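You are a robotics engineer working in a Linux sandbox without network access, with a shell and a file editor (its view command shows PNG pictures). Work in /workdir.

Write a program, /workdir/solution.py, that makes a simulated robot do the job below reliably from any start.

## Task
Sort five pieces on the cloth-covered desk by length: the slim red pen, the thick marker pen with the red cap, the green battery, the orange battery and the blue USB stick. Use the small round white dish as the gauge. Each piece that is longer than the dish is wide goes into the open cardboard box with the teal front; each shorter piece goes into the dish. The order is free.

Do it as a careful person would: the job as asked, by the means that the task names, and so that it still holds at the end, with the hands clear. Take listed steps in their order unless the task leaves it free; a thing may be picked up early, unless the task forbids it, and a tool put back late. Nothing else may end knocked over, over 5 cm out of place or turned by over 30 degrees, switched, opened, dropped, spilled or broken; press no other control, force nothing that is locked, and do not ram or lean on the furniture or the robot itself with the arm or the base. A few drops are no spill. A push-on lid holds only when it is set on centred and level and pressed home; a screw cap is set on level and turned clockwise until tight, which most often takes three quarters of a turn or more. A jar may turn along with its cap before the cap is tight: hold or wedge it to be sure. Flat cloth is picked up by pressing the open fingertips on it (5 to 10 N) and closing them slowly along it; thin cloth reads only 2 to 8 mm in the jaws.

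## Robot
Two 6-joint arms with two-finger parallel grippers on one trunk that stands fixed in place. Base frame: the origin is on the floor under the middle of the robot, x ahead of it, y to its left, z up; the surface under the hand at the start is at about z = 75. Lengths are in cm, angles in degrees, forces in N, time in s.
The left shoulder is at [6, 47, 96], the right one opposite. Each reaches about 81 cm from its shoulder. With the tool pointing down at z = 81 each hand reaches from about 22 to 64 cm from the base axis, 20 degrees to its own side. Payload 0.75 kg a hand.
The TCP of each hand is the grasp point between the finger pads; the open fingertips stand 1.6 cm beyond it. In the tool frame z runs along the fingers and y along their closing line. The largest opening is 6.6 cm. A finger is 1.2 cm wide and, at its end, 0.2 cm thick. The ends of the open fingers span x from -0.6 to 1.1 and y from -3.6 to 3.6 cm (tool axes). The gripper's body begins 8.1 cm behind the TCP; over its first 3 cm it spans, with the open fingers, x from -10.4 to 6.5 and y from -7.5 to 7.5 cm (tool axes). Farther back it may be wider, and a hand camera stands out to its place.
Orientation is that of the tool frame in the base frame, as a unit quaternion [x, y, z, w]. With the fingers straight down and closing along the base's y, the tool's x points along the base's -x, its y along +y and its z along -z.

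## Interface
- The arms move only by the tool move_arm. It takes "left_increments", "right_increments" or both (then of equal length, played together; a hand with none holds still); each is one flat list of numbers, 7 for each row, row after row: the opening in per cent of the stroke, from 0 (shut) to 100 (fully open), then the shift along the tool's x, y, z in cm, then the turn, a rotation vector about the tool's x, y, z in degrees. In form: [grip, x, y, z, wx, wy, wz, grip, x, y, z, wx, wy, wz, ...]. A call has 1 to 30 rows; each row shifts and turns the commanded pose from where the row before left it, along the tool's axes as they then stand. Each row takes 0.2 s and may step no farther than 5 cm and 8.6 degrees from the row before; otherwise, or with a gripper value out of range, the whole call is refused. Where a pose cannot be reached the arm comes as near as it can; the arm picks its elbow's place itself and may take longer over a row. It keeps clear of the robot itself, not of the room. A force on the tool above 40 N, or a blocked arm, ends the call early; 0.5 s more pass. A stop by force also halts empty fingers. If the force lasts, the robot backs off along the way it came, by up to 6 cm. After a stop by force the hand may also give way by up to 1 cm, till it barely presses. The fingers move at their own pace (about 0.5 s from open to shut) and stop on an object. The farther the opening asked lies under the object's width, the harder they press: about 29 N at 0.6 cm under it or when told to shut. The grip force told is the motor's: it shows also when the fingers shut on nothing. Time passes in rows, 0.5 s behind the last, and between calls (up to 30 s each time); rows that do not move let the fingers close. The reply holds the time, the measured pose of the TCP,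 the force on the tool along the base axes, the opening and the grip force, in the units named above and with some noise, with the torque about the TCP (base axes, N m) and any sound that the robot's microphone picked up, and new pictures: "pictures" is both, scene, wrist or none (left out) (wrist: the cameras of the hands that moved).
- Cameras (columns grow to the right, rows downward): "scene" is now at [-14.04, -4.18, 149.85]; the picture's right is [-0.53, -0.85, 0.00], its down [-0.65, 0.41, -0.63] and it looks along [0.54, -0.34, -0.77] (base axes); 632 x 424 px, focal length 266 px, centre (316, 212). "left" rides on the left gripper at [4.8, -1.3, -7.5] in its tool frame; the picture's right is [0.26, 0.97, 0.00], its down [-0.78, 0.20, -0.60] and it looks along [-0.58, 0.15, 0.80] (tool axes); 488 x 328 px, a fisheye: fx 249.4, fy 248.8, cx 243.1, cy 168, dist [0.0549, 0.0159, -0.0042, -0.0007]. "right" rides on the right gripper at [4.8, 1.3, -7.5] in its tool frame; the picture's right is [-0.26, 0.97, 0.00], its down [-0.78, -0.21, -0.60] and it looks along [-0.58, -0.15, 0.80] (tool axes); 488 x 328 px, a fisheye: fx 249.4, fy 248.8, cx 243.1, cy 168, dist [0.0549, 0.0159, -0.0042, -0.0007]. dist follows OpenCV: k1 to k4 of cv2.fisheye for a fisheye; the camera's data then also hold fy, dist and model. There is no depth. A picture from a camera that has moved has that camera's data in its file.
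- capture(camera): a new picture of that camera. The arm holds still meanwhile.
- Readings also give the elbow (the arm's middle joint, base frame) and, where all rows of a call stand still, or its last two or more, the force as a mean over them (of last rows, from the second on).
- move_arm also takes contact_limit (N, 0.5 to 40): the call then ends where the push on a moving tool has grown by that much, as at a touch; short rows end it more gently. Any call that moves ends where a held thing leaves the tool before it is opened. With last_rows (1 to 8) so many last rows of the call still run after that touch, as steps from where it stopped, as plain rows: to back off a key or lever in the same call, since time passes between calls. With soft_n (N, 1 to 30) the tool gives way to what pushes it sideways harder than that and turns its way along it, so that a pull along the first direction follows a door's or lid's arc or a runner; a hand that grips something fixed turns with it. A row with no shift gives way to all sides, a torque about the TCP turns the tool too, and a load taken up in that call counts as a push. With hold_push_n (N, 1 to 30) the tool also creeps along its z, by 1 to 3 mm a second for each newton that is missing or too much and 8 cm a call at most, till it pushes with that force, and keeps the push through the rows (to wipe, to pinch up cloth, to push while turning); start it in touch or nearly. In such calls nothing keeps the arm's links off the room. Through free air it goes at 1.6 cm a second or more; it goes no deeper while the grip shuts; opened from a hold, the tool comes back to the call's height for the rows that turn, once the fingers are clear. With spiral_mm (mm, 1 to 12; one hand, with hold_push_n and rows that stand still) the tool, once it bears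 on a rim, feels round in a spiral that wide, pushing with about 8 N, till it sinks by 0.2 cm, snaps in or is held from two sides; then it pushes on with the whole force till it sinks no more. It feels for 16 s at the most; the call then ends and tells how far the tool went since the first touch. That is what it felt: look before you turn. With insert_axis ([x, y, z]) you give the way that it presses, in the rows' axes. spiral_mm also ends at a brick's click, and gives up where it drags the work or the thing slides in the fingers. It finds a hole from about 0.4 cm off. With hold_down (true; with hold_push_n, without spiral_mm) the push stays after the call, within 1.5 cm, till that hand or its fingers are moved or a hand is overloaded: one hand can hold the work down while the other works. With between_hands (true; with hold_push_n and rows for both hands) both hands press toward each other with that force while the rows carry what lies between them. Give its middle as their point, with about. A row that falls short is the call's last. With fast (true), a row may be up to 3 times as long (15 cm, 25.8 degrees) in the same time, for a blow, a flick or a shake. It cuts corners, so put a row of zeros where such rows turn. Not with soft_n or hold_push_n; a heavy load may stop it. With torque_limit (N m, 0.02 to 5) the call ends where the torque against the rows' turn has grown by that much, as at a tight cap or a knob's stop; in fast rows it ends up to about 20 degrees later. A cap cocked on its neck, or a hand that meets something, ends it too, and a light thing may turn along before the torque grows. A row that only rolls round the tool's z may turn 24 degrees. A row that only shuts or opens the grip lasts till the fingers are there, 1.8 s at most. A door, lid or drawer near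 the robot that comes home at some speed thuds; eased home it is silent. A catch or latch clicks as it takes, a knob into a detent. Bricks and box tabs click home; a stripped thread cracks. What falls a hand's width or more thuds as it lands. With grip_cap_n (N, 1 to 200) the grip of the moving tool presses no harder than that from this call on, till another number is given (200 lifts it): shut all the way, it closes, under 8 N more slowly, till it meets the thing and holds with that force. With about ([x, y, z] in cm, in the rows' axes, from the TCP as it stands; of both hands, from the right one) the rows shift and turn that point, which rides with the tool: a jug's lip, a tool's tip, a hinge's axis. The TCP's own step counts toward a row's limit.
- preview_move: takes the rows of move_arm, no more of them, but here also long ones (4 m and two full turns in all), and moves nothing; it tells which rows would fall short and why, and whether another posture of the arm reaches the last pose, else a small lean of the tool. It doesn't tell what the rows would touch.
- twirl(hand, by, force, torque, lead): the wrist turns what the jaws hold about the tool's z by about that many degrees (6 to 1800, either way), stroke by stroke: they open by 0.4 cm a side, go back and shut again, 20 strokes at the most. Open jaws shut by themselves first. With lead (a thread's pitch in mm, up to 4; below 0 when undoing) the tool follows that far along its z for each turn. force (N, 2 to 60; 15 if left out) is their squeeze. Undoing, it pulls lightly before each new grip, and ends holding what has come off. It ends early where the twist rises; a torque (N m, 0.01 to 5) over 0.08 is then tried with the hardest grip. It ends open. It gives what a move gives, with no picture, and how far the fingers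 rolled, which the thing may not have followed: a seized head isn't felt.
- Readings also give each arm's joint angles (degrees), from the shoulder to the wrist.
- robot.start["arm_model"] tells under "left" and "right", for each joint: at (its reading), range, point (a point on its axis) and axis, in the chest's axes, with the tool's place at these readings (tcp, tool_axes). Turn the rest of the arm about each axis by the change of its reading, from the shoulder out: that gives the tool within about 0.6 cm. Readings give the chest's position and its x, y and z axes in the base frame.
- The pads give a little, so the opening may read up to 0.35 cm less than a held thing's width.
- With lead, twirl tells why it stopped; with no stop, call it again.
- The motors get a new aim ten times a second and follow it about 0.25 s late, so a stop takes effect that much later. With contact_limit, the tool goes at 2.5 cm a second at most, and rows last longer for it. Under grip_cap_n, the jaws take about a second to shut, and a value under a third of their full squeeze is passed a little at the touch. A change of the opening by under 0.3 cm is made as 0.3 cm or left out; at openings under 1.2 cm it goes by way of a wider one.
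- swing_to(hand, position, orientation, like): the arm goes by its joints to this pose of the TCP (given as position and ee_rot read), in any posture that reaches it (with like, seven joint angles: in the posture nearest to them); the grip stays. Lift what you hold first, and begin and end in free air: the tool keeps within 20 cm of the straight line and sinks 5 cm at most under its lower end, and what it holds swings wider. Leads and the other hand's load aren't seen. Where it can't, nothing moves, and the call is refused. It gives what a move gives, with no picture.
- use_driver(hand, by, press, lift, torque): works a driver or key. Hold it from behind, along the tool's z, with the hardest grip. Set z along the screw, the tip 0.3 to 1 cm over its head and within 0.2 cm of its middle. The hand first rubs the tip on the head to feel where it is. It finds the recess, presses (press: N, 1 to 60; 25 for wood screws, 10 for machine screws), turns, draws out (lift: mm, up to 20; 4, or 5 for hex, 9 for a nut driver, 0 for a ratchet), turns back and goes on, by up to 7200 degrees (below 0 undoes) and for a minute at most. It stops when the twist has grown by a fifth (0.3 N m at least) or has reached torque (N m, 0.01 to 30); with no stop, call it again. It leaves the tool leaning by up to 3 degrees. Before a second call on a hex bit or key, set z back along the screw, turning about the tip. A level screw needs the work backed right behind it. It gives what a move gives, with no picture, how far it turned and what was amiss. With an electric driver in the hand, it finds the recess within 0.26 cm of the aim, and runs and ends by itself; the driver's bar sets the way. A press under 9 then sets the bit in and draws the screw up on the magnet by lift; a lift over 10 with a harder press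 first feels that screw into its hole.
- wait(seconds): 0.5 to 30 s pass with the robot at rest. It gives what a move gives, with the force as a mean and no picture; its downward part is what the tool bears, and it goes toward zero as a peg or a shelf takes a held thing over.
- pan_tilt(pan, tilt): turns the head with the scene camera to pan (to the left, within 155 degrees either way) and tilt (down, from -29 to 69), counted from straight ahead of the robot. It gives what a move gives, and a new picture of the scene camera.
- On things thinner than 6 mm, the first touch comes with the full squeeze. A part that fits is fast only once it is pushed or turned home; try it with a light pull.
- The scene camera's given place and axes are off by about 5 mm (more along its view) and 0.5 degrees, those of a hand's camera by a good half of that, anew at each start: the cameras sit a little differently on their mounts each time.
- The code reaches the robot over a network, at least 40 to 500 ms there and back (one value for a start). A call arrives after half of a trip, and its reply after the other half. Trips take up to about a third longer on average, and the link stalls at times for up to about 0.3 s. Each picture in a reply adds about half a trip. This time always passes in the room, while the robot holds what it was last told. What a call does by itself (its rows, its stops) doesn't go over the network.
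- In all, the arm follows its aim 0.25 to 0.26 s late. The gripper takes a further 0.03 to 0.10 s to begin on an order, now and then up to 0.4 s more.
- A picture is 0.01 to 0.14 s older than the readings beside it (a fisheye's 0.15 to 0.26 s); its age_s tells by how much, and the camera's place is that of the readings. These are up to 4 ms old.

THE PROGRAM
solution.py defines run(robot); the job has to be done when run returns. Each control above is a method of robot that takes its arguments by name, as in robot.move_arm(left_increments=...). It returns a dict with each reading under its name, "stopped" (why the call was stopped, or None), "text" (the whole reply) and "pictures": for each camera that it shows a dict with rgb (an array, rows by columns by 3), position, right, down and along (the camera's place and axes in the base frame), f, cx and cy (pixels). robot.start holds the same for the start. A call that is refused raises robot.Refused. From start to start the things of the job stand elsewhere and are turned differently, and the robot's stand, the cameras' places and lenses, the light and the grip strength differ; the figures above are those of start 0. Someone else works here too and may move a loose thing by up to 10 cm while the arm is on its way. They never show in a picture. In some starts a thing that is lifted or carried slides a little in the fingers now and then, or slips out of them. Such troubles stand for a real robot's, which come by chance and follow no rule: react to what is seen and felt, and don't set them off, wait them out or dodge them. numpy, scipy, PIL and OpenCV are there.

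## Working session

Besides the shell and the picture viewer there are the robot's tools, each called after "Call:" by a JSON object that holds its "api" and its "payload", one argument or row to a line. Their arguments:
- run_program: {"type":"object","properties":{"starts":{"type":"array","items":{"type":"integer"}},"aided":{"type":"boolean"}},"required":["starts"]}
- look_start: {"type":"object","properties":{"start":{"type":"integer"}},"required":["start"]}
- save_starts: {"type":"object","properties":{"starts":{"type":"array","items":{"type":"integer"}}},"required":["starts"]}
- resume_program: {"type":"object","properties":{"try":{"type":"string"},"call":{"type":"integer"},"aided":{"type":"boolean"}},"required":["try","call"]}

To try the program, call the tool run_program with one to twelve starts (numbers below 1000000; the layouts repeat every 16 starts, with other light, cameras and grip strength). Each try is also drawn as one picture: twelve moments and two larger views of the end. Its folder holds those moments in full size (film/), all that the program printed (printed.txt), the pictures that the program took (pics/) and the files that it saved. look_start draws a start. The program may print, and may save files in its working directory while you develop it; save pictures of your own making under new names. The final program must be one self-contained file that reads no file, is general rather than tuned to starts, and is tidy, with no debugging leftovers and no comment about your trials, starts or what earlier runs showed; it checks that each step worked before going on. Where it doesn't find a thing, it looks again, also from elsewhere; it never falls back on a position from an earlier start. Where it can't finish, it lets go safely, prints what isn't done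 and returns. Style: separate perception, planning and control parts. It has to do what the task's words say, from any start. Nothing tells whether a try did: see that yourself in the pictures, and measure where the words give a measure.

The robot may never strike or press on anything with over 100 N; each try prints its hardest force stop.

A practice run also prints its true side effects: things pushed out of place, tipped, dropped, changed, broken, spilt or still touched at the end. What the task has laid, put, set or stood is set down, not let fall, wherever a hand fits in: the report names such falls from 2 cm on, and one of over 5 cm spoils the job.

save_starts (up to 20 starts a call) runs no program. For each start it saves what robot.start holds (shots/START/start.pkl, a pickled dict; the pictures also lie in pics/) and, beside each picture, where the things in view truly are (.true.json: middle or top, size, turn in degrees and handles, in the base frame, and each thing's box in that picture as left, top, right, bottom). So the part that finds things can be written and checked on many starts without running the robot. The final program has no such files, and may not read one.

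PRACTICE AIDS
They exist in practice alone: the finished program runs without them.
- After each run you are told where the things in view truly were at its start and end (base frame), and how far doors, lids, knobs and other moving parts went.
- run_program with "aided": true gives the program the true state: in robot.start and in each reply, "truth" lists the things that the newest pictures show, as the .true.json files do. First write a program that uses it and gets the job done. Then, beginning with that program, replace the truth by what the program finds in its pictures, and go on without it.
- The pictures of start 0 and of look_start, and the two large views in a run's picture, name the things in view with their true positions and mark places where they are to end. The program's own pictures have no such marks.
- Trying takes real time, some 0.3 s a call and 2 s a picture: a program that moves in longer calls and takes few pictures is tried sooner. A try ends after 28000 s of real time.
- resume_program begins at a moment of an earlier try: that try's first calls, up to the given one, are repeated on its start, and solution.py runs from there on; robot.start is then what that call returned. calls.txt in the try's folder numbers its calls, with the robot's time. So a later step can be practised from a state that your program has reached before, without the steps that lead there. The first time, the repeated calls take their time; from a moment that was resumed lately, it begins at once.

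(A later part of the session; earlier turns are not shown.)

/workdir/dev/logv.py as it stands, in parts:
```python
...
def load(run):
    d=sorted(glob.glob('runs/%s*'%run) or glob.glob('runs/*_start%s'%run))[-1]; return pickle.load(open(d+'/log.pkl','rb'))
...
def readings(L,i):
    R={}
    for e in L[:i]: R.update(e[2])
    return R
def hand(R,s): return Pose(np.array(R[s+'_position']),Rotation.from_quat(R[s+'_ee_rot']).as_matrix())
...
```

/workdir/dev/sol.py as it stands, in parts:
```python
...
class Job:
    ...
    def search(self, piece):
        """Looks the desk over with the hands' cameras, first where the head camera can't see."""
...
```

View /workdir/v/m.png

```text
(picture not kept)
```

```bash
cd /workdir; cat src/d_scene.py
```

```text
# ======================================================================================
# Perception: the scene
# ======================================================================================

class View(NamedTuple):
    """A picture of a hand's camera, and where the motors read the hand to be."""
    picture: Picture
    hand: Pose

    def twisted(self, twist):
        return self.picture.turned(twist, self.hand.position)


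class Scene:
    """Where the things are, and how long they were measured to be. shift is what has to be added
    to the head camera's given place; by_head holds the things last seen by that camera."""

    def __init__(self):
        self.places, self.lengths, self.by_head, self.ruled_out = {}, {}, set(), []
        self.shift, self.shift_doubt = np.zeros(3), 1.2

    def knows_layout(self):
        return all(shape in self.places for shape in (BOX, BOOKS, MAT, DISH))

    def note(self, shape, place, by_head=False):
        if place is not None:
            self.places[shape] = place
            (self.by_head.add if by_head else self.by_head.discard)(shape)
        return place

    def forget(self, shape):
        self.places.pop(shape, None)
        self.by_head.discard(shape)

    def rule_out(self, piece):
        """A hand found nothing at the piece's place: the head camera is no longer believed there."""
        self.ruled_out.append((piece, self.places[piece].middle))
        self.forget(piece)

    def with_moved(self, shapes, by):
        other = copy.copy(self)
        other.places = {shape: place.shifted(by) if shape in shapes else place
                        for shape, place in self.places.items()}
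        return other

    def on_cloth(self, points):
        """Whether the points lie on the part of the desk that the job takes up."""
        around_dish = norm(points - self.places[DISH].middle) < 9.0 if DISH in self.places else False
        around_mat = beside(self.places[MAT], MAT_SIZE, points) < 9.5
        around_books = beside(self.places[BOOKS].shifted([0.0, 6.0, 0.0]), BOOKS_SIZE + [0.0, 2.0, 0.0], points) < 10.0
        return in_work_area(points) & (around_dish | around_mat | around_books)

    def in_dish(self, piece):
        place = self.places.get(piece)
        return place is not None and norm((place.middle - self.places[DISH].middle)[:2]) < 0.38 * DISH.length

    def find(self, shape, picture, near=None, within=np.inf):
        """Looks for the dish or a piece outside the box, and measures it if it is new."""
        box, (x, y, z) = self.places[BOX], BOX_SIZE / 2
        frame = Pose(box.middle, turn(2, heading_of(box.direction)))
        picture = picture.without([frame.carry(grid([-x, 0.0, x], [-y, y], [2.0 - 2 * z, -z, 0.0])),
                                   frame.carry(grid([-x, 0.0, x], [-y, -3 * y], 0.5))], 0)
        near, allowed = near or self.places.get(shape), self.on_cloth
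        if shape is DISH:
            within, allowed = min(within, 13.0), in_work_area
        place = shape.find(picture, self.places[BOOKS], near, within, allowed)
        if place is not None and shape not in self.lengths:
            self.lengths[shape] = shape.length * shape.fit(picture, place, 0.3, 3.0, stretch=0.08).scale
        return place

    def refresh(self, shape, picture):
        """Looks for a thing in a picture of the head camera. A thing whose last place is hidden
        is taken to be still there."""
        last = self.places.get(shape)
        if last is not None and shape.judged(picture, last).seen < 0.87 * last.seen:
            return None
        if shape in (BOX, MAT):
            place = shape.find(picture, self.places.get(BOOKS), last)
        else:
            place = self.find(shape, picture)
        least_seen = 0.6 if shape in PIECES or last is None else 0.87 * last.seen
        if place is None or place.seen < least_seen or any(
                piece is shape and norm(middle - place.middle) < 2.5 for piece, middle in self.ruled_out):
            return None
        return self.note(shape, place, by_head=True)

    def survey(self, picture, pieces):
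        """Takes in a picture of the head camera and returns the pieces that it shows."""
        if self.refresh(BOX, picture) and BOOKS not in self.places:
            self.note(BOOKS, BOOKS.under(picture, self.places[BOX]), True)
        if BOOKS in self.places:
            self.refresh(MAT, picture)
        if MAT not in self.places:
            return []
        self.refresh(DISH, picture)
        return [piece for piece in pieces if self.refresh(piece, picture)]


class Registration:
    """Estimates two errors of the robot's senses from things that several pictures show: the
    twist of a hand against its readings, and the shift of the head camera."""

    def __init__(self, scene, twist):
        self.scene, self.twist, self.tracks = scene, twist, {}
        self.expected = np.r_[twist, scene.shift[:2], 0.0]
        self.doubts = np.r_[3.0, 3.0, 3.0, scene.shift_doubt, scene.shift_doubt, 0.5]

    def add(self, view, places):
        """Takes in the places that a view gave under the twist so far. Moves the scene by the
        change of the shift, and returns the new twist."""
        picture, scene = view.twisted(self.twist), self.scene
        for shape, place in places.items():
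            if place is not None:
                self.tracks.setdefault(shape, []).append((view, picture.project(place.middle), place.middle))
        x = least_squares(self._misfits, self.expected).x
        change = vectors(x[3], x[4], 0.0) - scene.shift
        scene.places, scene.shift = scene.with_moved(scene.by_head, change).places, scene.shift + change
        if any(len(track) > 2 and shape in scene.by_head for shape, track in self.tracks.items()):
            scene.shift_doubt = 0.3
        self.twist = x[:3]
        return self.twist

    def _misfits(self, x):
        rows, scene = [(x - self.expected) / self.doubts], self.scene
        for shape, track in self.tracks.items():
            spots = [(view.twisted(x[:3]).on_level(pixel, middle[2] + x[5])[:2],
                      0.012 * norm(middle - view.picture.position)) for view, pixel, middle in track]
            if shape in scene.by_head:
                spots.append(((scene.places[shape].middle - scene.shift)[:2] + x[3:5], 0.4))
            rows += [np.arcsinh((a - b) / np.hypot(doubt_a, doubt_b))
                     for (a, doubt_a), (b, doubt_b) in itertools.combinations(spots, 2)]
        return np.concatenate(rows)


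def coloured_area(picture, colour, points, cell):
    """How many square cm of a colour are seen over a grid of points."""
    pixels = picture.project(points)
    return float((picture.sample(colour, pixels) * picture.sample("free", pixels)).sum()) * cell ** 2


def shows_in_dish(picture, piece, dish):
    offsets, band = grid(np.arange(-5.0, 5.0, 0.2), np.arange(-5.0, 5.0, 0.2), -1.0), piece.bands[0]
    area = coloured_area(picture, band.colour, dish.middle + offsets[norm(offsets[:, :2]) < 4.8], 0.2)
    return area > 0.6 * band.radius * (band.end - band.start)


def area_in_box(picture, piece, box):
    x, y = BOX_SIZE[:2] / 2
    frame = Pose(box.middle, turn(2, heading_of(box.direction)))
    points = frame.carry(grid(np.arange(-x, x, 0.15), np.arange(-y, y, 0.15), 0.0))
    return coloured_area(picture, piece.bands[0].colour, points, 0.15)
```

```bash
cd /workdir; grep -v " add " runs/011_start133/trace.txt | awk '/sort thick/{f=1} f' | cut -c1-200; echo; grep -v " add " runs/011_start140/trace.txt | awk '/sort slim/{f=1} f' | cut -c1-200; ls runs/011_start140
```

```text
>> 165 sort thick marker pen
   166 path -> path25/116
>> 167 sight_box left thick marker pen
   167 path -> path26/116
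   171 around -> P([ 46.04 -11.27  93.7 ] d[0.04 1.   0.  ] q0.67)
   171 sight_box -> ([ 0.16 -0.07  0.  ],[ 1.45 -3.04 -5.49])
   171 path -> path23/103
>> 173 approach left thick marker pen
   182 approach -> (P([31.37 -3.91 76.15] d[-0.06  1.    0.  ] q0.73),M([31.09 -0.44 77.18] o4.3 c0.5 n[-86.29  -0.08]))
>> 182 pick left thick marker pen
   196 touch_down -> -0.45
   199 fit_in_hand -> P([-3.41 -0.2   0.58] d[ 1.   -0.03 -0.05] q0.76)
>> 199 put_in_box left thick marker pen
   199 path -> path37/106
   203 fit_in_hand -> P([-3.41  0.04  0.4 ] d[ 1.   -0.02 -0.05] q0.78)
>> 203 let_go left thick marker pen
>> 209 recover thick marker pen
>> 209 put_on_mat left thick marker pen
   209 path -> path35/107
>> 211 let_go left thick marker pen
   220 let_go left thick marker pen M([32.14 16.92 77.77] o2.6 c1.9 n[-91.36   0.39   0.29  -9.43   0.01   1.24]) 8.00 -> None
>> 221 sort thick marker pen
>> 222 sight_box left thick marker pen
   222 path -> path28/103
   226 around -> P([ 46.02 -11.27  93.7 ] d[0.03 1.   0.  ] q0.62)
   226 sight_box -> ([ 0.13 -0.08  0.  ],[ 1.45 -3.04 -5.49])
   226 path -> path20/112
>> 227 approach left thick marker pen
   235 approach -> (P([32.03 12.8  76.15] d[0.03 1.   0.  ] q0.90),M([31.94  9.35 77.06] o4.7 c0.3 n[88.35 -0.09]))
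>> 235 pick left thick marker pen
   247 touch_down -> -0.04
   250 fit_in_hand -> P([-3.49 -0.01  0.91] d[-1.   -0.02  0.01] q0.89)
>> 250 put_in_box left thick marker pen
   250 path -> path26/112
   253 fit_in_hand -> P([-3.38 -0.    0.9 ] d[-1.   -0.01 -0.01] q0.86)
>> 253 let_go left thick marker pen
   263 let_go left thick marker pen M([ 45.97 -10.16  97.16] o3.6 c1.3 n[  0.79 -71.75   1.32   3.46]) 9.11 -> None
   263 view_into_box 0.00 -> M([ 46.3  -12.4  101.84] o6.6 c1.6 n[  9.82 -55.79   1.49  16.32])
   263 view_into_box 0.00 -> M([ 45.63  -9.29 101.96] o6.6 c0.0 n[180.   -40.17   0.    17.09])
   263 path -> path28/116
   264 path -> path25/116
   266 around -> P([ 46.57 -10.28  93.7 ] d[0.01 1.   0.  ] q1.00)
   266 area 4.4723388290405275
   266 view_into_box -4.00 -> M([ 46.93 -15.47 101.69] o6.6 c4.6 n[ 14.77 -63.04  -0.68  15.67])
   266 view_into_box -4.00 -> M([ 45.73 -13.28 101.96] o6.6 c0.0 n[179.96 -40.19  -4.    17.09])
   266 path -> path2/103
   268 around -> P([ 46.54 -10.45  93.7 ] d[-0.01  1.    0.  ] q1.00)
   268 area 4.226350479125976
   268 view_into_box 4.00 -> M([ 45.78  -8.19 101.83] o6.6 c0.4 n[  4.6  -47.35   4.52  16.74])
   268 view_into_box 4.00 -> M([ 45.53  -5.29 101.96] o6.6 c0.0 n[180.   -40.17   4.    17.09])
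   268 path -> path4/102
   270 around -> P([ 46.54 -10.36  93.7 ] d[0.02 1.   0.  ] q0.96)
   270 area 4.5781079864501955
   270 box_shows thick marker pen -> False
>> 270 recover thick marker pen
>> 270 sort thick marker pen
   271 path -> path26/116
>> 273 review
cpu 25.05417569 calls 274 shift [-0.22  0.74  0.  ]

>> 126 sort slim red pen
   127 path -> path26/116
>> 128 sight_box right slim red pen
   128 path -> path17/115
   132 around -> P([ 42.25 -20.45  93.7 ] d[0.01 1.   0.  ] q0.81)
   132 sight_box -> ([ 1.83 -0.15  0.  ],[0. 0. 0.])
   132 path -> path21/112
>> 133 approach right slim red pen
   142 approach -> (P([30.32  0.19 75.82] d[0.97 0.25 0.  ] q0.90),M([26.66 -0.77 77.05] o3.8 c0.5 n[14.68 -0.42]))
>> 142 pick right slim red pen
   151 touch_down -> 0.28
!! 153 stopped in row 3 (right hand): the held thing left the tool; the commanded pose is now the measured one []
>> 153 recover slim red pen
>> 154 sort slim red pen
   155 path -> path28/116
>> 157 sight_box right slim red pen
   157 path -> path17/116
   161 around -> P([ 42.65 -20.49  93.7 ] d[0.01 1.   0.  ] q0.82)
   161 sight_box -> ([ 2.24 -0.19  0.  ],[-0.73 -2.14  0.01])
   161 path -> path20/112
>> 162 approach right slim red pen
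   171 approach -> (P([29.95 -0.56 75.82] d[0.98 0.21 0.  ] q0.88),M([26.31 -1.36 77.05] o4.0 c0.5 n[12.31 -0.92]))
>> 171 pick right slim red pen
   182 touch_down -> 0.23
   185 fit_in_hand -> P([-3.83  0.24  0.33] d[-0.98  0.01 -0.2 ] q0.50)
>> 185 put_in_box right slim red pen
   185 path -> path35/124
   189 fit_in_hand -> P([-2.85  0.27  3.27] d[-0.85  0.03  0.52] q0.43)
   189 path -> path3/108
   192 fit_in_hand -> P([-2.27  0.23  3.24] d[-0.81  0.04  0.59] q0.44)
>> 192 let_go right slim red pen
   203 let_go right slim red pen M([ 42.37 -20.55  96.95] o3.0 c1.2 n[178.48 -65.81   1.98   3.25]) 10.08 -> None
   203 view_into_box 0.00 -> M([ 41.2  -19.17 102.42] o6.6 c10.2 n[ 10.24 -65.33   6.61  16.21])
   203 view_into_box 0.00 -> M([ 40.36 -19.9  101.96] o6.6 c0.0 n[179.96 -40.19  -0.    17.09])
   203 path -> path6/107
   205 around -> P([ 41.45 -20.65  93.7 ] d[-0.02  1.    0.  ] q0.95)
   205 area 3.0584224319458007
   205 box_shows slim red pen -> True
>> 205 sort thick marker pen
>> 206 sight_box right thick marker pen
   206 path -> path8/103
   209 around -> P([ 42.59 -20.5   93.7 ] d[0.01 1.   0.  ] q0.81)
   209 sight_box -> ([ 2.17 -0.2   0.  ],[-0.73 -2.14  0.01])
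   209 path -> path22/103
>> 211 approach right thick marker pen
   220 approach -> (P([ 26.14 -18.17  76.15] d[0.32 0.95 0.  ] q0.82),M([ 25.07 -21.45  77.17] o4.2 c0.7 n[71.06 -0.17]))
>> 220 pick right thick marker pen
   233 touch_down -> -0.11
   236 fit_in_hand -> P([-3.91 -0.15  1.09] d[-1.   -0.04 -0.02] q0.85)
>> 236 put_in_box right thick marker pen
   236 path -> path30/107
   239 fit_in_hand -> P([-4.11 -0.18  1.54] d[-1.   -0.03  0.03] q0.77)
>> 239 let_go right thick marker pen
   249 let_go right thick marker pen M([ 42.81 -21.97  97.15] o3.6 c1.0 n[181.93 -70.45  -1.4    3.45]) 10.06 -> None
   249 view_into_box 0.00 -> M([ 41.22 -18.89 102.14] o6.6 c10.3 n[ 10.29 -63.88   6.69  16.05])
   249 view_into_box 0.00 -> M([ 40.43 -19.88 101.96] o6.6 c0.0 n[179.96 -40.19  -0.    17.09])
   249 path -> path7/107
   251 around -> P([ 41.48 -20.67  93.7 ] d[-0.02  1.    0.  ] q0.96)
   251 area 5.376001739501953
   251 box_shows thick marker pen -> True
>> 251 review
   251 path -> path22/116
cpu 24.298669798 calls 253 shift [ 0.04 -0.75  0.  ]
calls.txt
film
film.png
log.pkl
pics
printed.txt
solution.py
trace.txt
```

```bash
cd /workdir; cat dev/t_read.py; python dev/t_read.py 133 left 199 210; python dev/logv.py 133 171 203 253 266 268 270; grep -n area runs/011_start133/trace.txt
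```

```text
from logv import *
L=load(sys.argv[1]); s=sys.argv[2]
for i in range(int(sys.argv[3]),int(sys.argv[4])+1):
    n,k,r,st=L[i-1]; R=readings(L,i); h=hand(R,s); a=st['aim'][s]
    print(i,n[:4],'t%.1f'%R['time_s'],'aim',a[0],'got',h.position,'rot',to_rotvec(h.axes@a[1].T).round(1),'w%.2f'%R[s+'_width'],'F',np.array(R[s+'_ft_force']),'pic' if r.get('pictures') else '',r.get('stopped') or '')
199 move t291.4 aim [31.07 -0.66 83.81] got [30.75 -0.04 81.88] rot [2.2 0.9 0.2] w1.90 F [-0.5  1.8 -7.8] pic 
200 move t298.7 aim [ 45.82 -10.22 107.26] got [ 42.93  -7.61 102.15] rot [ 15.6 -34.9 -29.6] w1.90 F [ 17.9 -18.5   0.8]  
201 move t300.9 aim [ 45.82 -10.22 107.26] got [ 46.17 -10.28 104.96] rot [ 1.6  0.8 -0.2] w1.90 F [ 20.  -18.6  -0.3]  
202 capt t300.9 aim [ 45.82 -10.22 107.26] got [ 46.17 -10.28 104.96] rot [ 1.6  0.8 -0.2] w1.90 F [ 20.  -18.6  -0.3] pic 
203 move t303.0 aim [ 45.82 -10.22 107.26] got [ 46.13 -10.31 104.97] rot [ 1.5  1.1 -0.1] w1.90 F [ 18.1 -16.3  -0.5] pic 
204 move t304.3 aim [ 45.78 -10.21 108.33] got [ 46.07 -10.35 105.89] rot [ 1.7  1.4 -0.1] w1.90 F [ 22.2 -19.2   0.4]  
205 move t305.4 aim [ 45.79 -10.19 106.33] got [ 45.96 -10.33 104.45] rot [1.4 1.1 0.1] w1.90 F [ 18.  -16.3  -0.4]  
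206 move t306.4 aim [ 45.82 -10.18 104.33] got [ 45.77 -10.17 103.13] rot [ 0.9  0.6 -0.2] w1.90 F [ 12.7 -11.4   1.2]  
207 move t307.5 aim [ 45.93 -10.23 102.33] got [ 45.83 -10.15 102.86] rot [-0.  -0.3 -0.1] w1.90 F [0.  1.5 2.5]  
208 move t308.5 aim [ 45.93 -10.23 104.73] got [ 46.04 -10.18 103.43] rot [0.9 0.8 0.4] w1.90 F [-10.5  10.4  -3.9]  
209 move t309.7 aim [ 45.93 -10.23 109.52] got [ 46.21 -10.41 106.74] rot [1.8 1.7 0.2] w1.90 F [-2.9  1.3 -6.7]  
210 move t316.6 aim [32.1  16.98 86.77] got [34.26 13.01 89.08] rot [-8.3  4.1 28.2] w1.90 F [ 11.7 -11.8  -3.9]  
70:   165 area 3.312102241516113
120:   266 area 4.4723388290405275
125:   268 area 4.226350479125976
130:   270 area 4.5781079864501955
```

View /workdir/v/m.png

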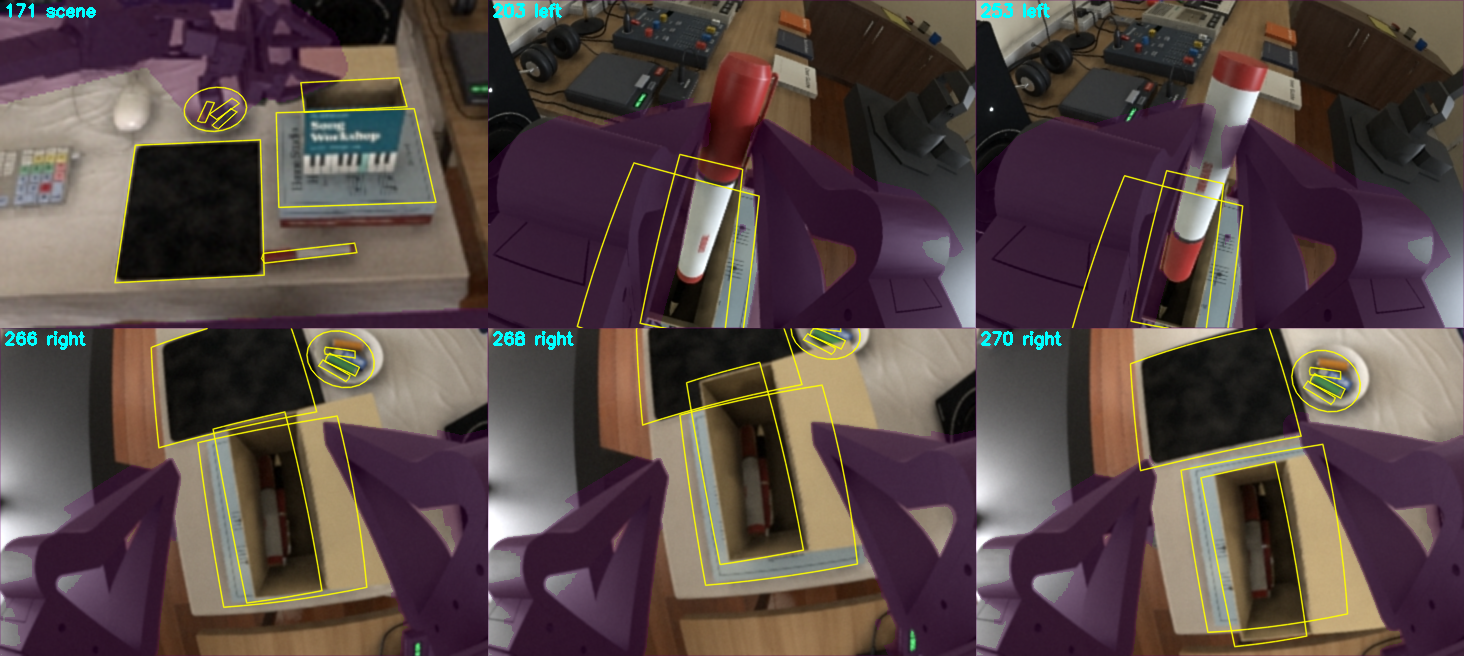

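```bash
cd /workdir; for d in runs/010_* runs/011_*; do echo $d $(grep -E "area|box_shows" $d/trace.txt | awk '{if($2=="area") printf "%.2f ",$3; else printf "[%s %s] ",$4,$NF}'); done
cat > dev/t_lower.py <<'E'
from logv import *
import re
for d in sorted(glob.glob('runs/%s_*'%sys.argv[1])):
    L=pickle.load(open(d+'/log.pkl','rb')); T=open(d+'/trace.txt').read().split('\n')
    for k,l in enumerate(T):
        m=re.match(r'>> (\d+) let_go (\w+) (.*)',l)
        if not m: continue
        a=int(m[1]); s=m[2]; nx=T[k+1]; b=int(re.search(r'\d+',nx)[0])
        z=re.search(r'M\(\[\s*(\S+)\s+(\S+)\s+(\S+?)\s*\]',nx); z=float(z[3]) if z else np.nan
        out=[]
        for i in range(a+1,b+1):
            R=readings(L,i); h=hand(R,s); aim=L[i-1][3]['aim'][s]
            out.append('%.1f/%+.1f/%d'%(h.position[2]-z,h.position[2]-aim[0][2],R[s+'_ft_force'][2]))
            if R[s+'_width']>readings(L,a)[s+'_width']+.3: break
        print(d[-3:],s[0],m[3][:6],' '.join(out))
E
python dev/t_lower.py 011
```

```text
runs/010_start100 2.54 [red True] 5.00 [marker True]
runs/010_start101 2.69 [red True] 4.88 [marker True]
runs/010_start103 3.19 [red True] 6.74 [marker True]
runs/010_start106 2.42 [red True] 4.91 [marker True]
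runs/010_start107 2.79 [red True] 5.63 [marker True]
runs/010_start110 1.81 [red True] 3.84 [marker True]
runs/010_start113 2.46 [red True] 2.40 2.33 2.89 [marker True]
runs/010_start98 3.39 [red True] 7.30 [marker True]
runs/011_start129 3.08 [red True] 6.35 [marker True]
runs/011_start130 3.26 [red True] 6.61 [marker True]
runs/011_start133 3.31 [red True] 4.47 4.23 4.58 [marker False]
runs/011_start134 2.23 [red True] 5.90 [marker True]
runs/011_start137 1.71 [red True] 6.87 [marker True]
runs/011_start140 3.06 [red True] 5.38 [marker True]
129 l blue U 8.4/+0.7/5 7.7/+0.6/5 5.5/+0.3/2 3.5/+0.2/2 1.7/+0.3/3 0.2/+0.2/4 0.1/+0.1/0
129 l green  8.2/+0.4/3 6.4/+0.5/4 4.0/+0.2/1 2.1/+0.2/3 0.2/+0.1/3 0.2/+0.3/4 0.3/-0.3/0 0.2/-0.3/0
129 l orange 8.3/+0.6/5 7.7/+0.6/6 5.3/+0.1/2 3.5/+0.1/2 1.6/+0.1/3 0.3/+0.2/3 0.1/+0.2/4 0.1/+0.2/0
129 l slim r 10.8/+0.7/5 8.8/+0.7/6 6.9/+0.8/5 4.9/+0.8/4 3.0/+0.8/5 1.0/+0.8/4 0.0/+0.7/5 0.1/+0.8/0
129 r thick  8.6/-0.0/2 7.6/+0.9/5 5.6/+0.9/5 3.7/+1.0/5 1.6/+0.9/5 0.3/+1.0/6 -0.1/+0.9/5 -0.3/+0.6/4
130 l blue U 7.8/+0.7/5 6.9/+0.4/3 4.8/+0.1/2 3.1/+0.1/2 1.5/+0.1/3 0.2/+0.1/3 0.1/+0.1/3 0.0/+0.1/4
130 l green  7.8/+0.6/6 5.4/+0.1/1 3.7/+0.1/1 1.8/+0.0/2 0.7/+0.5/4 0.7/+1.1/9 0.7/+0.1/2 0.7/+0.0/2
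130 l orange 8.1/+0.7/5 7.4/+0.6/5 4.9/-0.0/1 3.1/-0.0/2 1.5/+0.0/2 0.8/+0.6/5 0.7/+1.2/8 0.7/+0.1/3 0.6/+0.0/1
130 l slim r 10.0/+0.6/5 9.3/+0.6/5 7.4/+0.7/5 5.5/+0.7/5 3.5/+0.7/5 1.4/+0.7/4 0.2/+0.7/4 0.0/+0.5/4
130 r thick  9.7/+0.8/5 7.7/+0.8/4 5.8/+0.9/4 3.8/+0.9/5 1.8/+0.9/6 0.3/+0.9/4 -0.0/+0.8/5 -0.2/+0.6/3
133 l blue U 7.5/+0.1/2 5.5/-0.0/2 3.6/-0.2/2 1.9/-0.1/4 0.4/+0.0/2 0.1/+0.1/4 0.0/+0.0/3
133 l green  7.7/+0.2/1 5.7/+0.0/1 3.8/-0.0/2 2.0/-0.0/1 0.3/-0.0/1 0.2/+0.1/3 0.1/+0.1/2
133 l orange 8.1/+0.5/5 7.6/+0.5/5 5.2/-0.0/1 3.4/-0.0/2 1.7/+0.1/1 1.2/+1.0/7 1.3/-0.7/0 1.3/-0.7/-1
133 l slim r 10.6/+0.6/5 9.9/+0.5/5 8.0/+0.7/5 6.1/+0.8/5 4.2/+0.8/4 2.2/+0.8/4 0.3/+0.8/4 -0.1/+0.7/3 -0.2/+0.5/2
133 l thick  nan/-2.4/0 nan/-1.9/0 nan/-1.2/1 nan/+0.5/2 nan/-1.3/-3 nan/-2.8/-6
133 l thick  7.6/+0.6/4 5.7/+0.7/5 3.7/+0.7/5 1.6/+0.6/4 0.3/+0.7/4 0.0/+0.6/4 -0.0/+0.6/4
133 l thick  9.9/+0.7/5 9.3/+0.8/5 7.4/+0.9/5 5.3/+0.8/4 3.3/+0.8/4 1.3/+0.8/4 0.1/+0.7/4 -0.3/+0.3/2
134 r blue U 7.0/+0.5/4 5.0/+0.2/2 3.3/+0.1/3 1.7/+0.1/3 0.2/+0.1/4 0.0/+0.1/4 -0.0/+0.0/0
134 r green  6.8/-2.3/-3 6.9/-2.4/-5 7.6/+0.1/2 5.8/+0.1/1 3.9/+0.1/1 2.0/+0.1/3 0.2/-0.0/4 0.1/+0.1/4 0.1/+0.0/0
134 r orange 7.2/+0.2/3 5.3/+0.1/1 3.6/+0.1/1 1.9/+0.1/1 0.7/+0.6/5 0.7/+1.2/8 0.7/+0.1/3 0.5/-0.0/-1
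134 r slim r 8.9/-0.2/0 7.8/+0.6/5 5.8/+0.6/5 3.8/+0.6/4 1.8/+0.6/4 0.3/+0.6/5 -0.0/+0.6/5 -0.0/+0.6/0
134 r thick  9.2/+0.6/5 8.7/+0.5/5 6.8/+0.7/5 4.8/+0.7/4 2.9/+0.7/4 0.8/+0.7/5 0.0/+0.6/4 0.0/+0.6/0
137 l blue U 6.2/+0.6/5 4.0/-0.2/3 2.7/-0.1/4 1.5/-0.0/4 0.1/-0.1/4 0.2/-0.1/4
137 l green  6.8/+0.6/5 4.4/-0.1/2 2.9/-0.1/1 1.4/-0.2/4 0.3/-0.1/3 0.2/+0.1/5 0.2/-0.6/2 0.2/-0.5/3
137 l orange 6.7/-1.9/-3 7.6/-1.1/0 7.5/-0.4/1 7.3/+0.0/2 7.3/+0.5/3 6.8/+0.5/5 4.5/-0.1/1 3.0/-0.0/1 1.4/-0.2/3 0.2/-0.2/2 0.2/-0.2/3
137 l slim r 10.9/-0.3/-3 9.6/+0.4/4 7.8/+0.6/6 5.8/+0.5/4 3.7/+0.5/5 1.7/+0.5/4 0.4/+0.6/4 -0.2/+0.4/5 -0.3/+0.3/3
137 r thick  10.6/-1.2/0 9.2/-0.6/1 8.4/+0.6/5 6.3/+0.5/5 4.3/+0.5/3 2.3/+0.5/6 0.5/+0.6/5 0.1/+0.6/4 -0.1/+0.4/4
140 l blue U 7.6/+0.7/5 6.7/+0.4/4 4.7/+0.2/1 3.1/+0.1/1 1.5/+0.1/2 0.2/+0.1/3 0.3/+0.4/4 0.2/-0.3/2 0.2/-0.3/0
140 l green  7.4/+0.3/2 5.5/+0.2/1 3.8/+0.2/1 1.9/+0.2/2 0.2/+0.1/2 0.2/+0.1/0
140 l orange 6.5/-2.4/-6 7.3/-2.1/-3 7.7/+0.1/0 5.9/+0.2/0 4.0/+0.1/1 2.3/+0.3/2 0.9/+0.8/6 0.9/+1.5/11 0.8/+0.3/3 0.9/+0.4/0
140 r slim r 10.1/-0.6/-3 8.8/+0.1/2 7.4/+0.7/6 5.4/+0.8/6 3.5/+0.8/5 1.5/+0.9/6 0.3/+0.9/6 -0.2/+0.7/4 -0.2/+0.7/4
140 r thick  10.4/+0.8/5 8.4/+0.8/5 6.3/+0.7/4 4.3/+0.7/5 2.4/+0.8/5 0.4/+0.8/5 0.0/+0.8/6 -0.1/+0.7/5
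```

```bash
cd /workdir; cat src/a_head.py; cat dev/t_plan.py
```

```text
"""Sort five pieces on a desk by length, with a round dish as the gauge.

Pieces that are shorter than the dish is wide are laid into the dish; longer ones are turned
upright and lowered into the open box. The program has four parts: perception (pictures to
poses), planning (poses to hand poses and paths), control (paths to calls of the robot) and
the job, which ties them together and checks every step. Lengths are in cm, angles in degrees.
"""
import copy
import itertools
from contextlib import contextmanager
from dataclasses import dataclass, replace
from typing import NamedTuple

import cv2
import numpy as np
from scipy.optimize import least_squares
from scipy.spatial.transform import Rotation

UP = np.array([0.0, 0.0, 1.0])
SIDES = ("left", "right")

# The sizes of the things. Where they are is found anew at every start.
DESK_Z, MAT_Z, BOOKS_Z = 75.0, 75.3, 80.0
BOOKS_SIZE = np.array([23.1, 19.4, BOOKS_Z - DESK_Z])
MAT_SIZE = np.array([21.2, 26.2, MAT_Z - DESK_Z])
BOX_SIZE = np.array([13.9, 5.8, 13.7])
RIM_Z = BOOKS_Z + BOX_SIZE[2]
DISH_HEIGHT, DISH_FLOOR, DISH_FLAT = 2.4, 0.4, 0.55

# The robot's build.
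SHOULDERS = {"left": np.array([6.0, 47.0, 96.0]), "right": np.array([6.0, -47.0, 96.0])}
UPPER_ARM, FOREARM, HAND_LENGTH = 30.59, 30.0, 19.97
PLATE_FRONT, PLATE_FOOT, PLATE_TOP = 17.5, 77.5, 83.3
FULL_OPENING = 6.6
TIP, EYE = np.array([0.3, 0.0, 1.75]), np.array([4.8, 0.0, -7.5])
# Sections of one finger in the tool frame: z, its span in x, and its inner and outer face,
# counted from half the opening.
FINGER_SECTIONS = np.array([(1.75, -0.2, 0.85, 0.0, 0.2), (-3.6, -2.1, 2.0, 0.5, 2.4),
                            (-4.3, -2.3, 2.65, 0.6, 2.6), (-5.5, -2.7, 2.65, 0.7, 2.8),
                            (-7.5, -2.2, 2.2, 0.8, 2.8)])


# ======================================================================================
# Geometry. Most functions also take stacks of their arguments.
# ======================================================================================

def norm(v):
    return np.sqrt(np.einsum("...i,...i->...", v, v))


def dot(a, b):
    return np.einsum("...i,...i->...", a, b)


def unit(v):
    return v / np.maximum(norm(v), 1e-9)[..., None]


def vectors(x, y, z):
    return np.stack(np.broadcast_arrays(x, y, z), -1).astype(float)


def level(heading):
    """The horizontal unit vector with this heading."""
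    return vectors(np.cos(np.radians(heading)), np.sin(np.radians(heading)), 0.0)


def heading_of(v):
    return np.degrees(np.arctan2(v[..., 1], v[..., 0]))


def wrapped(angle, period=360.0):
    return (angle + period / 2) % period - period / 2


def ramp(value, low, high):
    return np.clip((value - low) / (high - low), 0.0, 1.0)


def turn(axis, angle):
    """The rotation about the x, y or z axis (0, 1 or 2)."""
    angle = np.radians(np.asarray(angle, float))
    i, j = (axis + 1) % 3, (axis + 2) % 3
    matrix = np.zeros(angle.shape + (3, 3))
    matrix[..., axis, axis] = 1.0
    matrix[..., i, i] = matrix[..., j, j] = np.cos(angle)
    matrix[..., j, i] = np.sin(angle)
    matrix[..., i, j] = -np.sin(angle)
    return matrix


def from_rotvec(rotvec):
    return Rotation.from_rotvec(rotvec, degrees=True).as_matrix()


def to_rotvec(matrix):
    return Rotation.from_matrix(matrix).as_rotvec(degrees=True)


def grid(*values):
    """Every combination of the values, one to a row."""
    return np.stack([axis.ravel() for axis in np.meshgrid(*values, indexing="ij")], 1)


class Pose(NamedTuple):
    """A frame: its origin, and its axes as columns."""
    position: np.ndarray
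    axes: np.ndarray

    def carry(self, points):
        """Points given in this frame, in the base frame."""
        return self.position[..., None, :] + points @ np.swapaxes(self.axes, -1, -2)

    def shifted(self, by):
        return Pose(self.position + by, self.axes)


@dataclass(frozen=True)
class Place:
    """Where a thing is: its middle and the direction of its length. quality tells how well a
    picture agrees with that, and seen what share of the thing's outline the picture can show."""
    middle: np.ndarray
    direction: np.ndarray
    scale: float = 1.0
    quality: float = 0.0
    seen: float = 0.0

    def local(self, points):
        """The points in the thing's level frame: along it, to its left, and up."""
        return (points - self.middle) @ turn(2, heading_of(self.direction))

    def shifted(self, by):
        return replace(self, middle=self.middle + by)


def outside(*excesses):
    """The signed distance from a box, given by how far a point exceeds it along each axis."""
    excesses = np.broadcast_arrays(*excesses)
    return (np.sqrt(sum(np.maximum(excess, 0.0) ** 2 for excess in excesses))
            + np.minimum(np.maximum.reduce(excesses), 0.0))


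def beside(place, size, points):
    """The signed horizontal distance from the footprint of a rectangular thing."""
    local = place.local(points)
    return outside(np.abs(local[..., 0]) - size[0] / 2, np.abs(local[..., 1]) - size[1] / 2)


def finger_points(opening, steps):
    """Corners of both fingers in the tool frame, as [..., finger, section, corner, xyz]."""
    z = np.linspace(FINGER_SECTIONS[0, 0], FINGER_SECTIONS[-1, 0], steps)
    x0, x1, y0, y1 = (np.interp(-z, -FINGER_SECTIONS[:, 0], column)
                      for column in FINGER_SECTIONS.T[1:])
    half = np.asarray(opening, float)[..., None] / 2
    one = np.stack([vectors(x, y + half, z) for x, y in itertools.product((x0, x1), (y0, y1))], -2)
    return np.stack([one, one * [1, -1, 1]], -4)


def best_of(merit, start, spread, low=-np.inf, high=np.inf, count=120, rounds=8):
    """Maximises merit, a function of a stack of parameter rows, by the cross-entropy method."""
    random = np.random.default_rng(0)
    best, spread = np.array(start, float), np.array(spread, float)
    mean, scatter = best, np.eye(len(best))
    for _ in range(rounds):
        noise = random.standard_normal((count, len(best))) @ np.linalg.cholesky(scatter).T
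        trials = np.clip(np.vstack([best, mean, mean + noise * spread]), low, high)
        values = merit(trials)
        elite = trials[np.argsort(-values)[:count // 8]]
        best = elite[0]
        offsets = (elite - 0.5 * (mean + elite.mean(0))) / np.maximum(spread, 1e-9)
        mean, scatter = elite.mean(0), 0.1 * scatter + offsets.T @ offsets / len(elite)
    return best, float(values.max())


from t_find import *
def tscene(s):
    N=named(truth(s)); sc=Scene(); b=np.array(N['box']['centre'])
    for sh in (BOX,DISH,*PIECES): sc.note(sh,tplace(N,sh),True)
    sc.note(BOOKS,Place(vectors(b[0]+.3,b[1]-.9,80),level(89.)),True); sc.note(MAT,Place(vectors(b[0]-4.4,b[1]+24.3,75.3),level(90.)),True)
    return sc
def f(a): return ' '.join('%.0f'%v if abs(v)>=10 else '%.1f'%v for v in a)
if __name__=='__main__':
  Z={s:np.zeros(3) for s in SIDES}
  for s in map(int,sys.argv[1:]):
    sc=tscene(s)
    for p in PIECES:
        t0=time.time(); goal=BOX if p.length>11 else DISH
        for attempt in range(2):
            T=plan_transfer(sc,Z,p,goal)
            if T is None: print(s,p.name,'NONE'); break
            pl=Planner(sc,T.side,Z[T.side],p); h=hold_of(sc.places[p],T.grasp.pose)
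            a=pl.path(PARKED[T.side],T.grasp.back(LOOKS[0]),6.6); b=pl.path(T.grasp.back(LOOKS[0]),T.release.back(13.5 if T.goal is BOX else HOVER),p.width,h)
            roll=np.degrees(np.arcsin(T.grasp.pose.axes[2,1]))
            print(s,p.name[:6],T.side[0],T.goal.name,'g%.1f'%T.grasp.cost,f([*T.grasp.numbers,roll,T.grasp.opening]),'| r%.1f'%T.release.cost,f(T.release.numbers),'|',*[None if x is None else '%d/%.0f'%(len(x.position),x.position[:,2].max()) for x in(a,b)],'%.0fs'%(time.time()-t0))
            if T.goal is BOX: sc.forget(p); break
            m=T.release.pose.carry(h.middle[None])[0]; m[2]=75.4+p.height/2; d=T.release.pose.axes@h.direction; d[2]=0
            sc.note(p,Place(m,unit(d)))
            if T.goal is DISH: break
```

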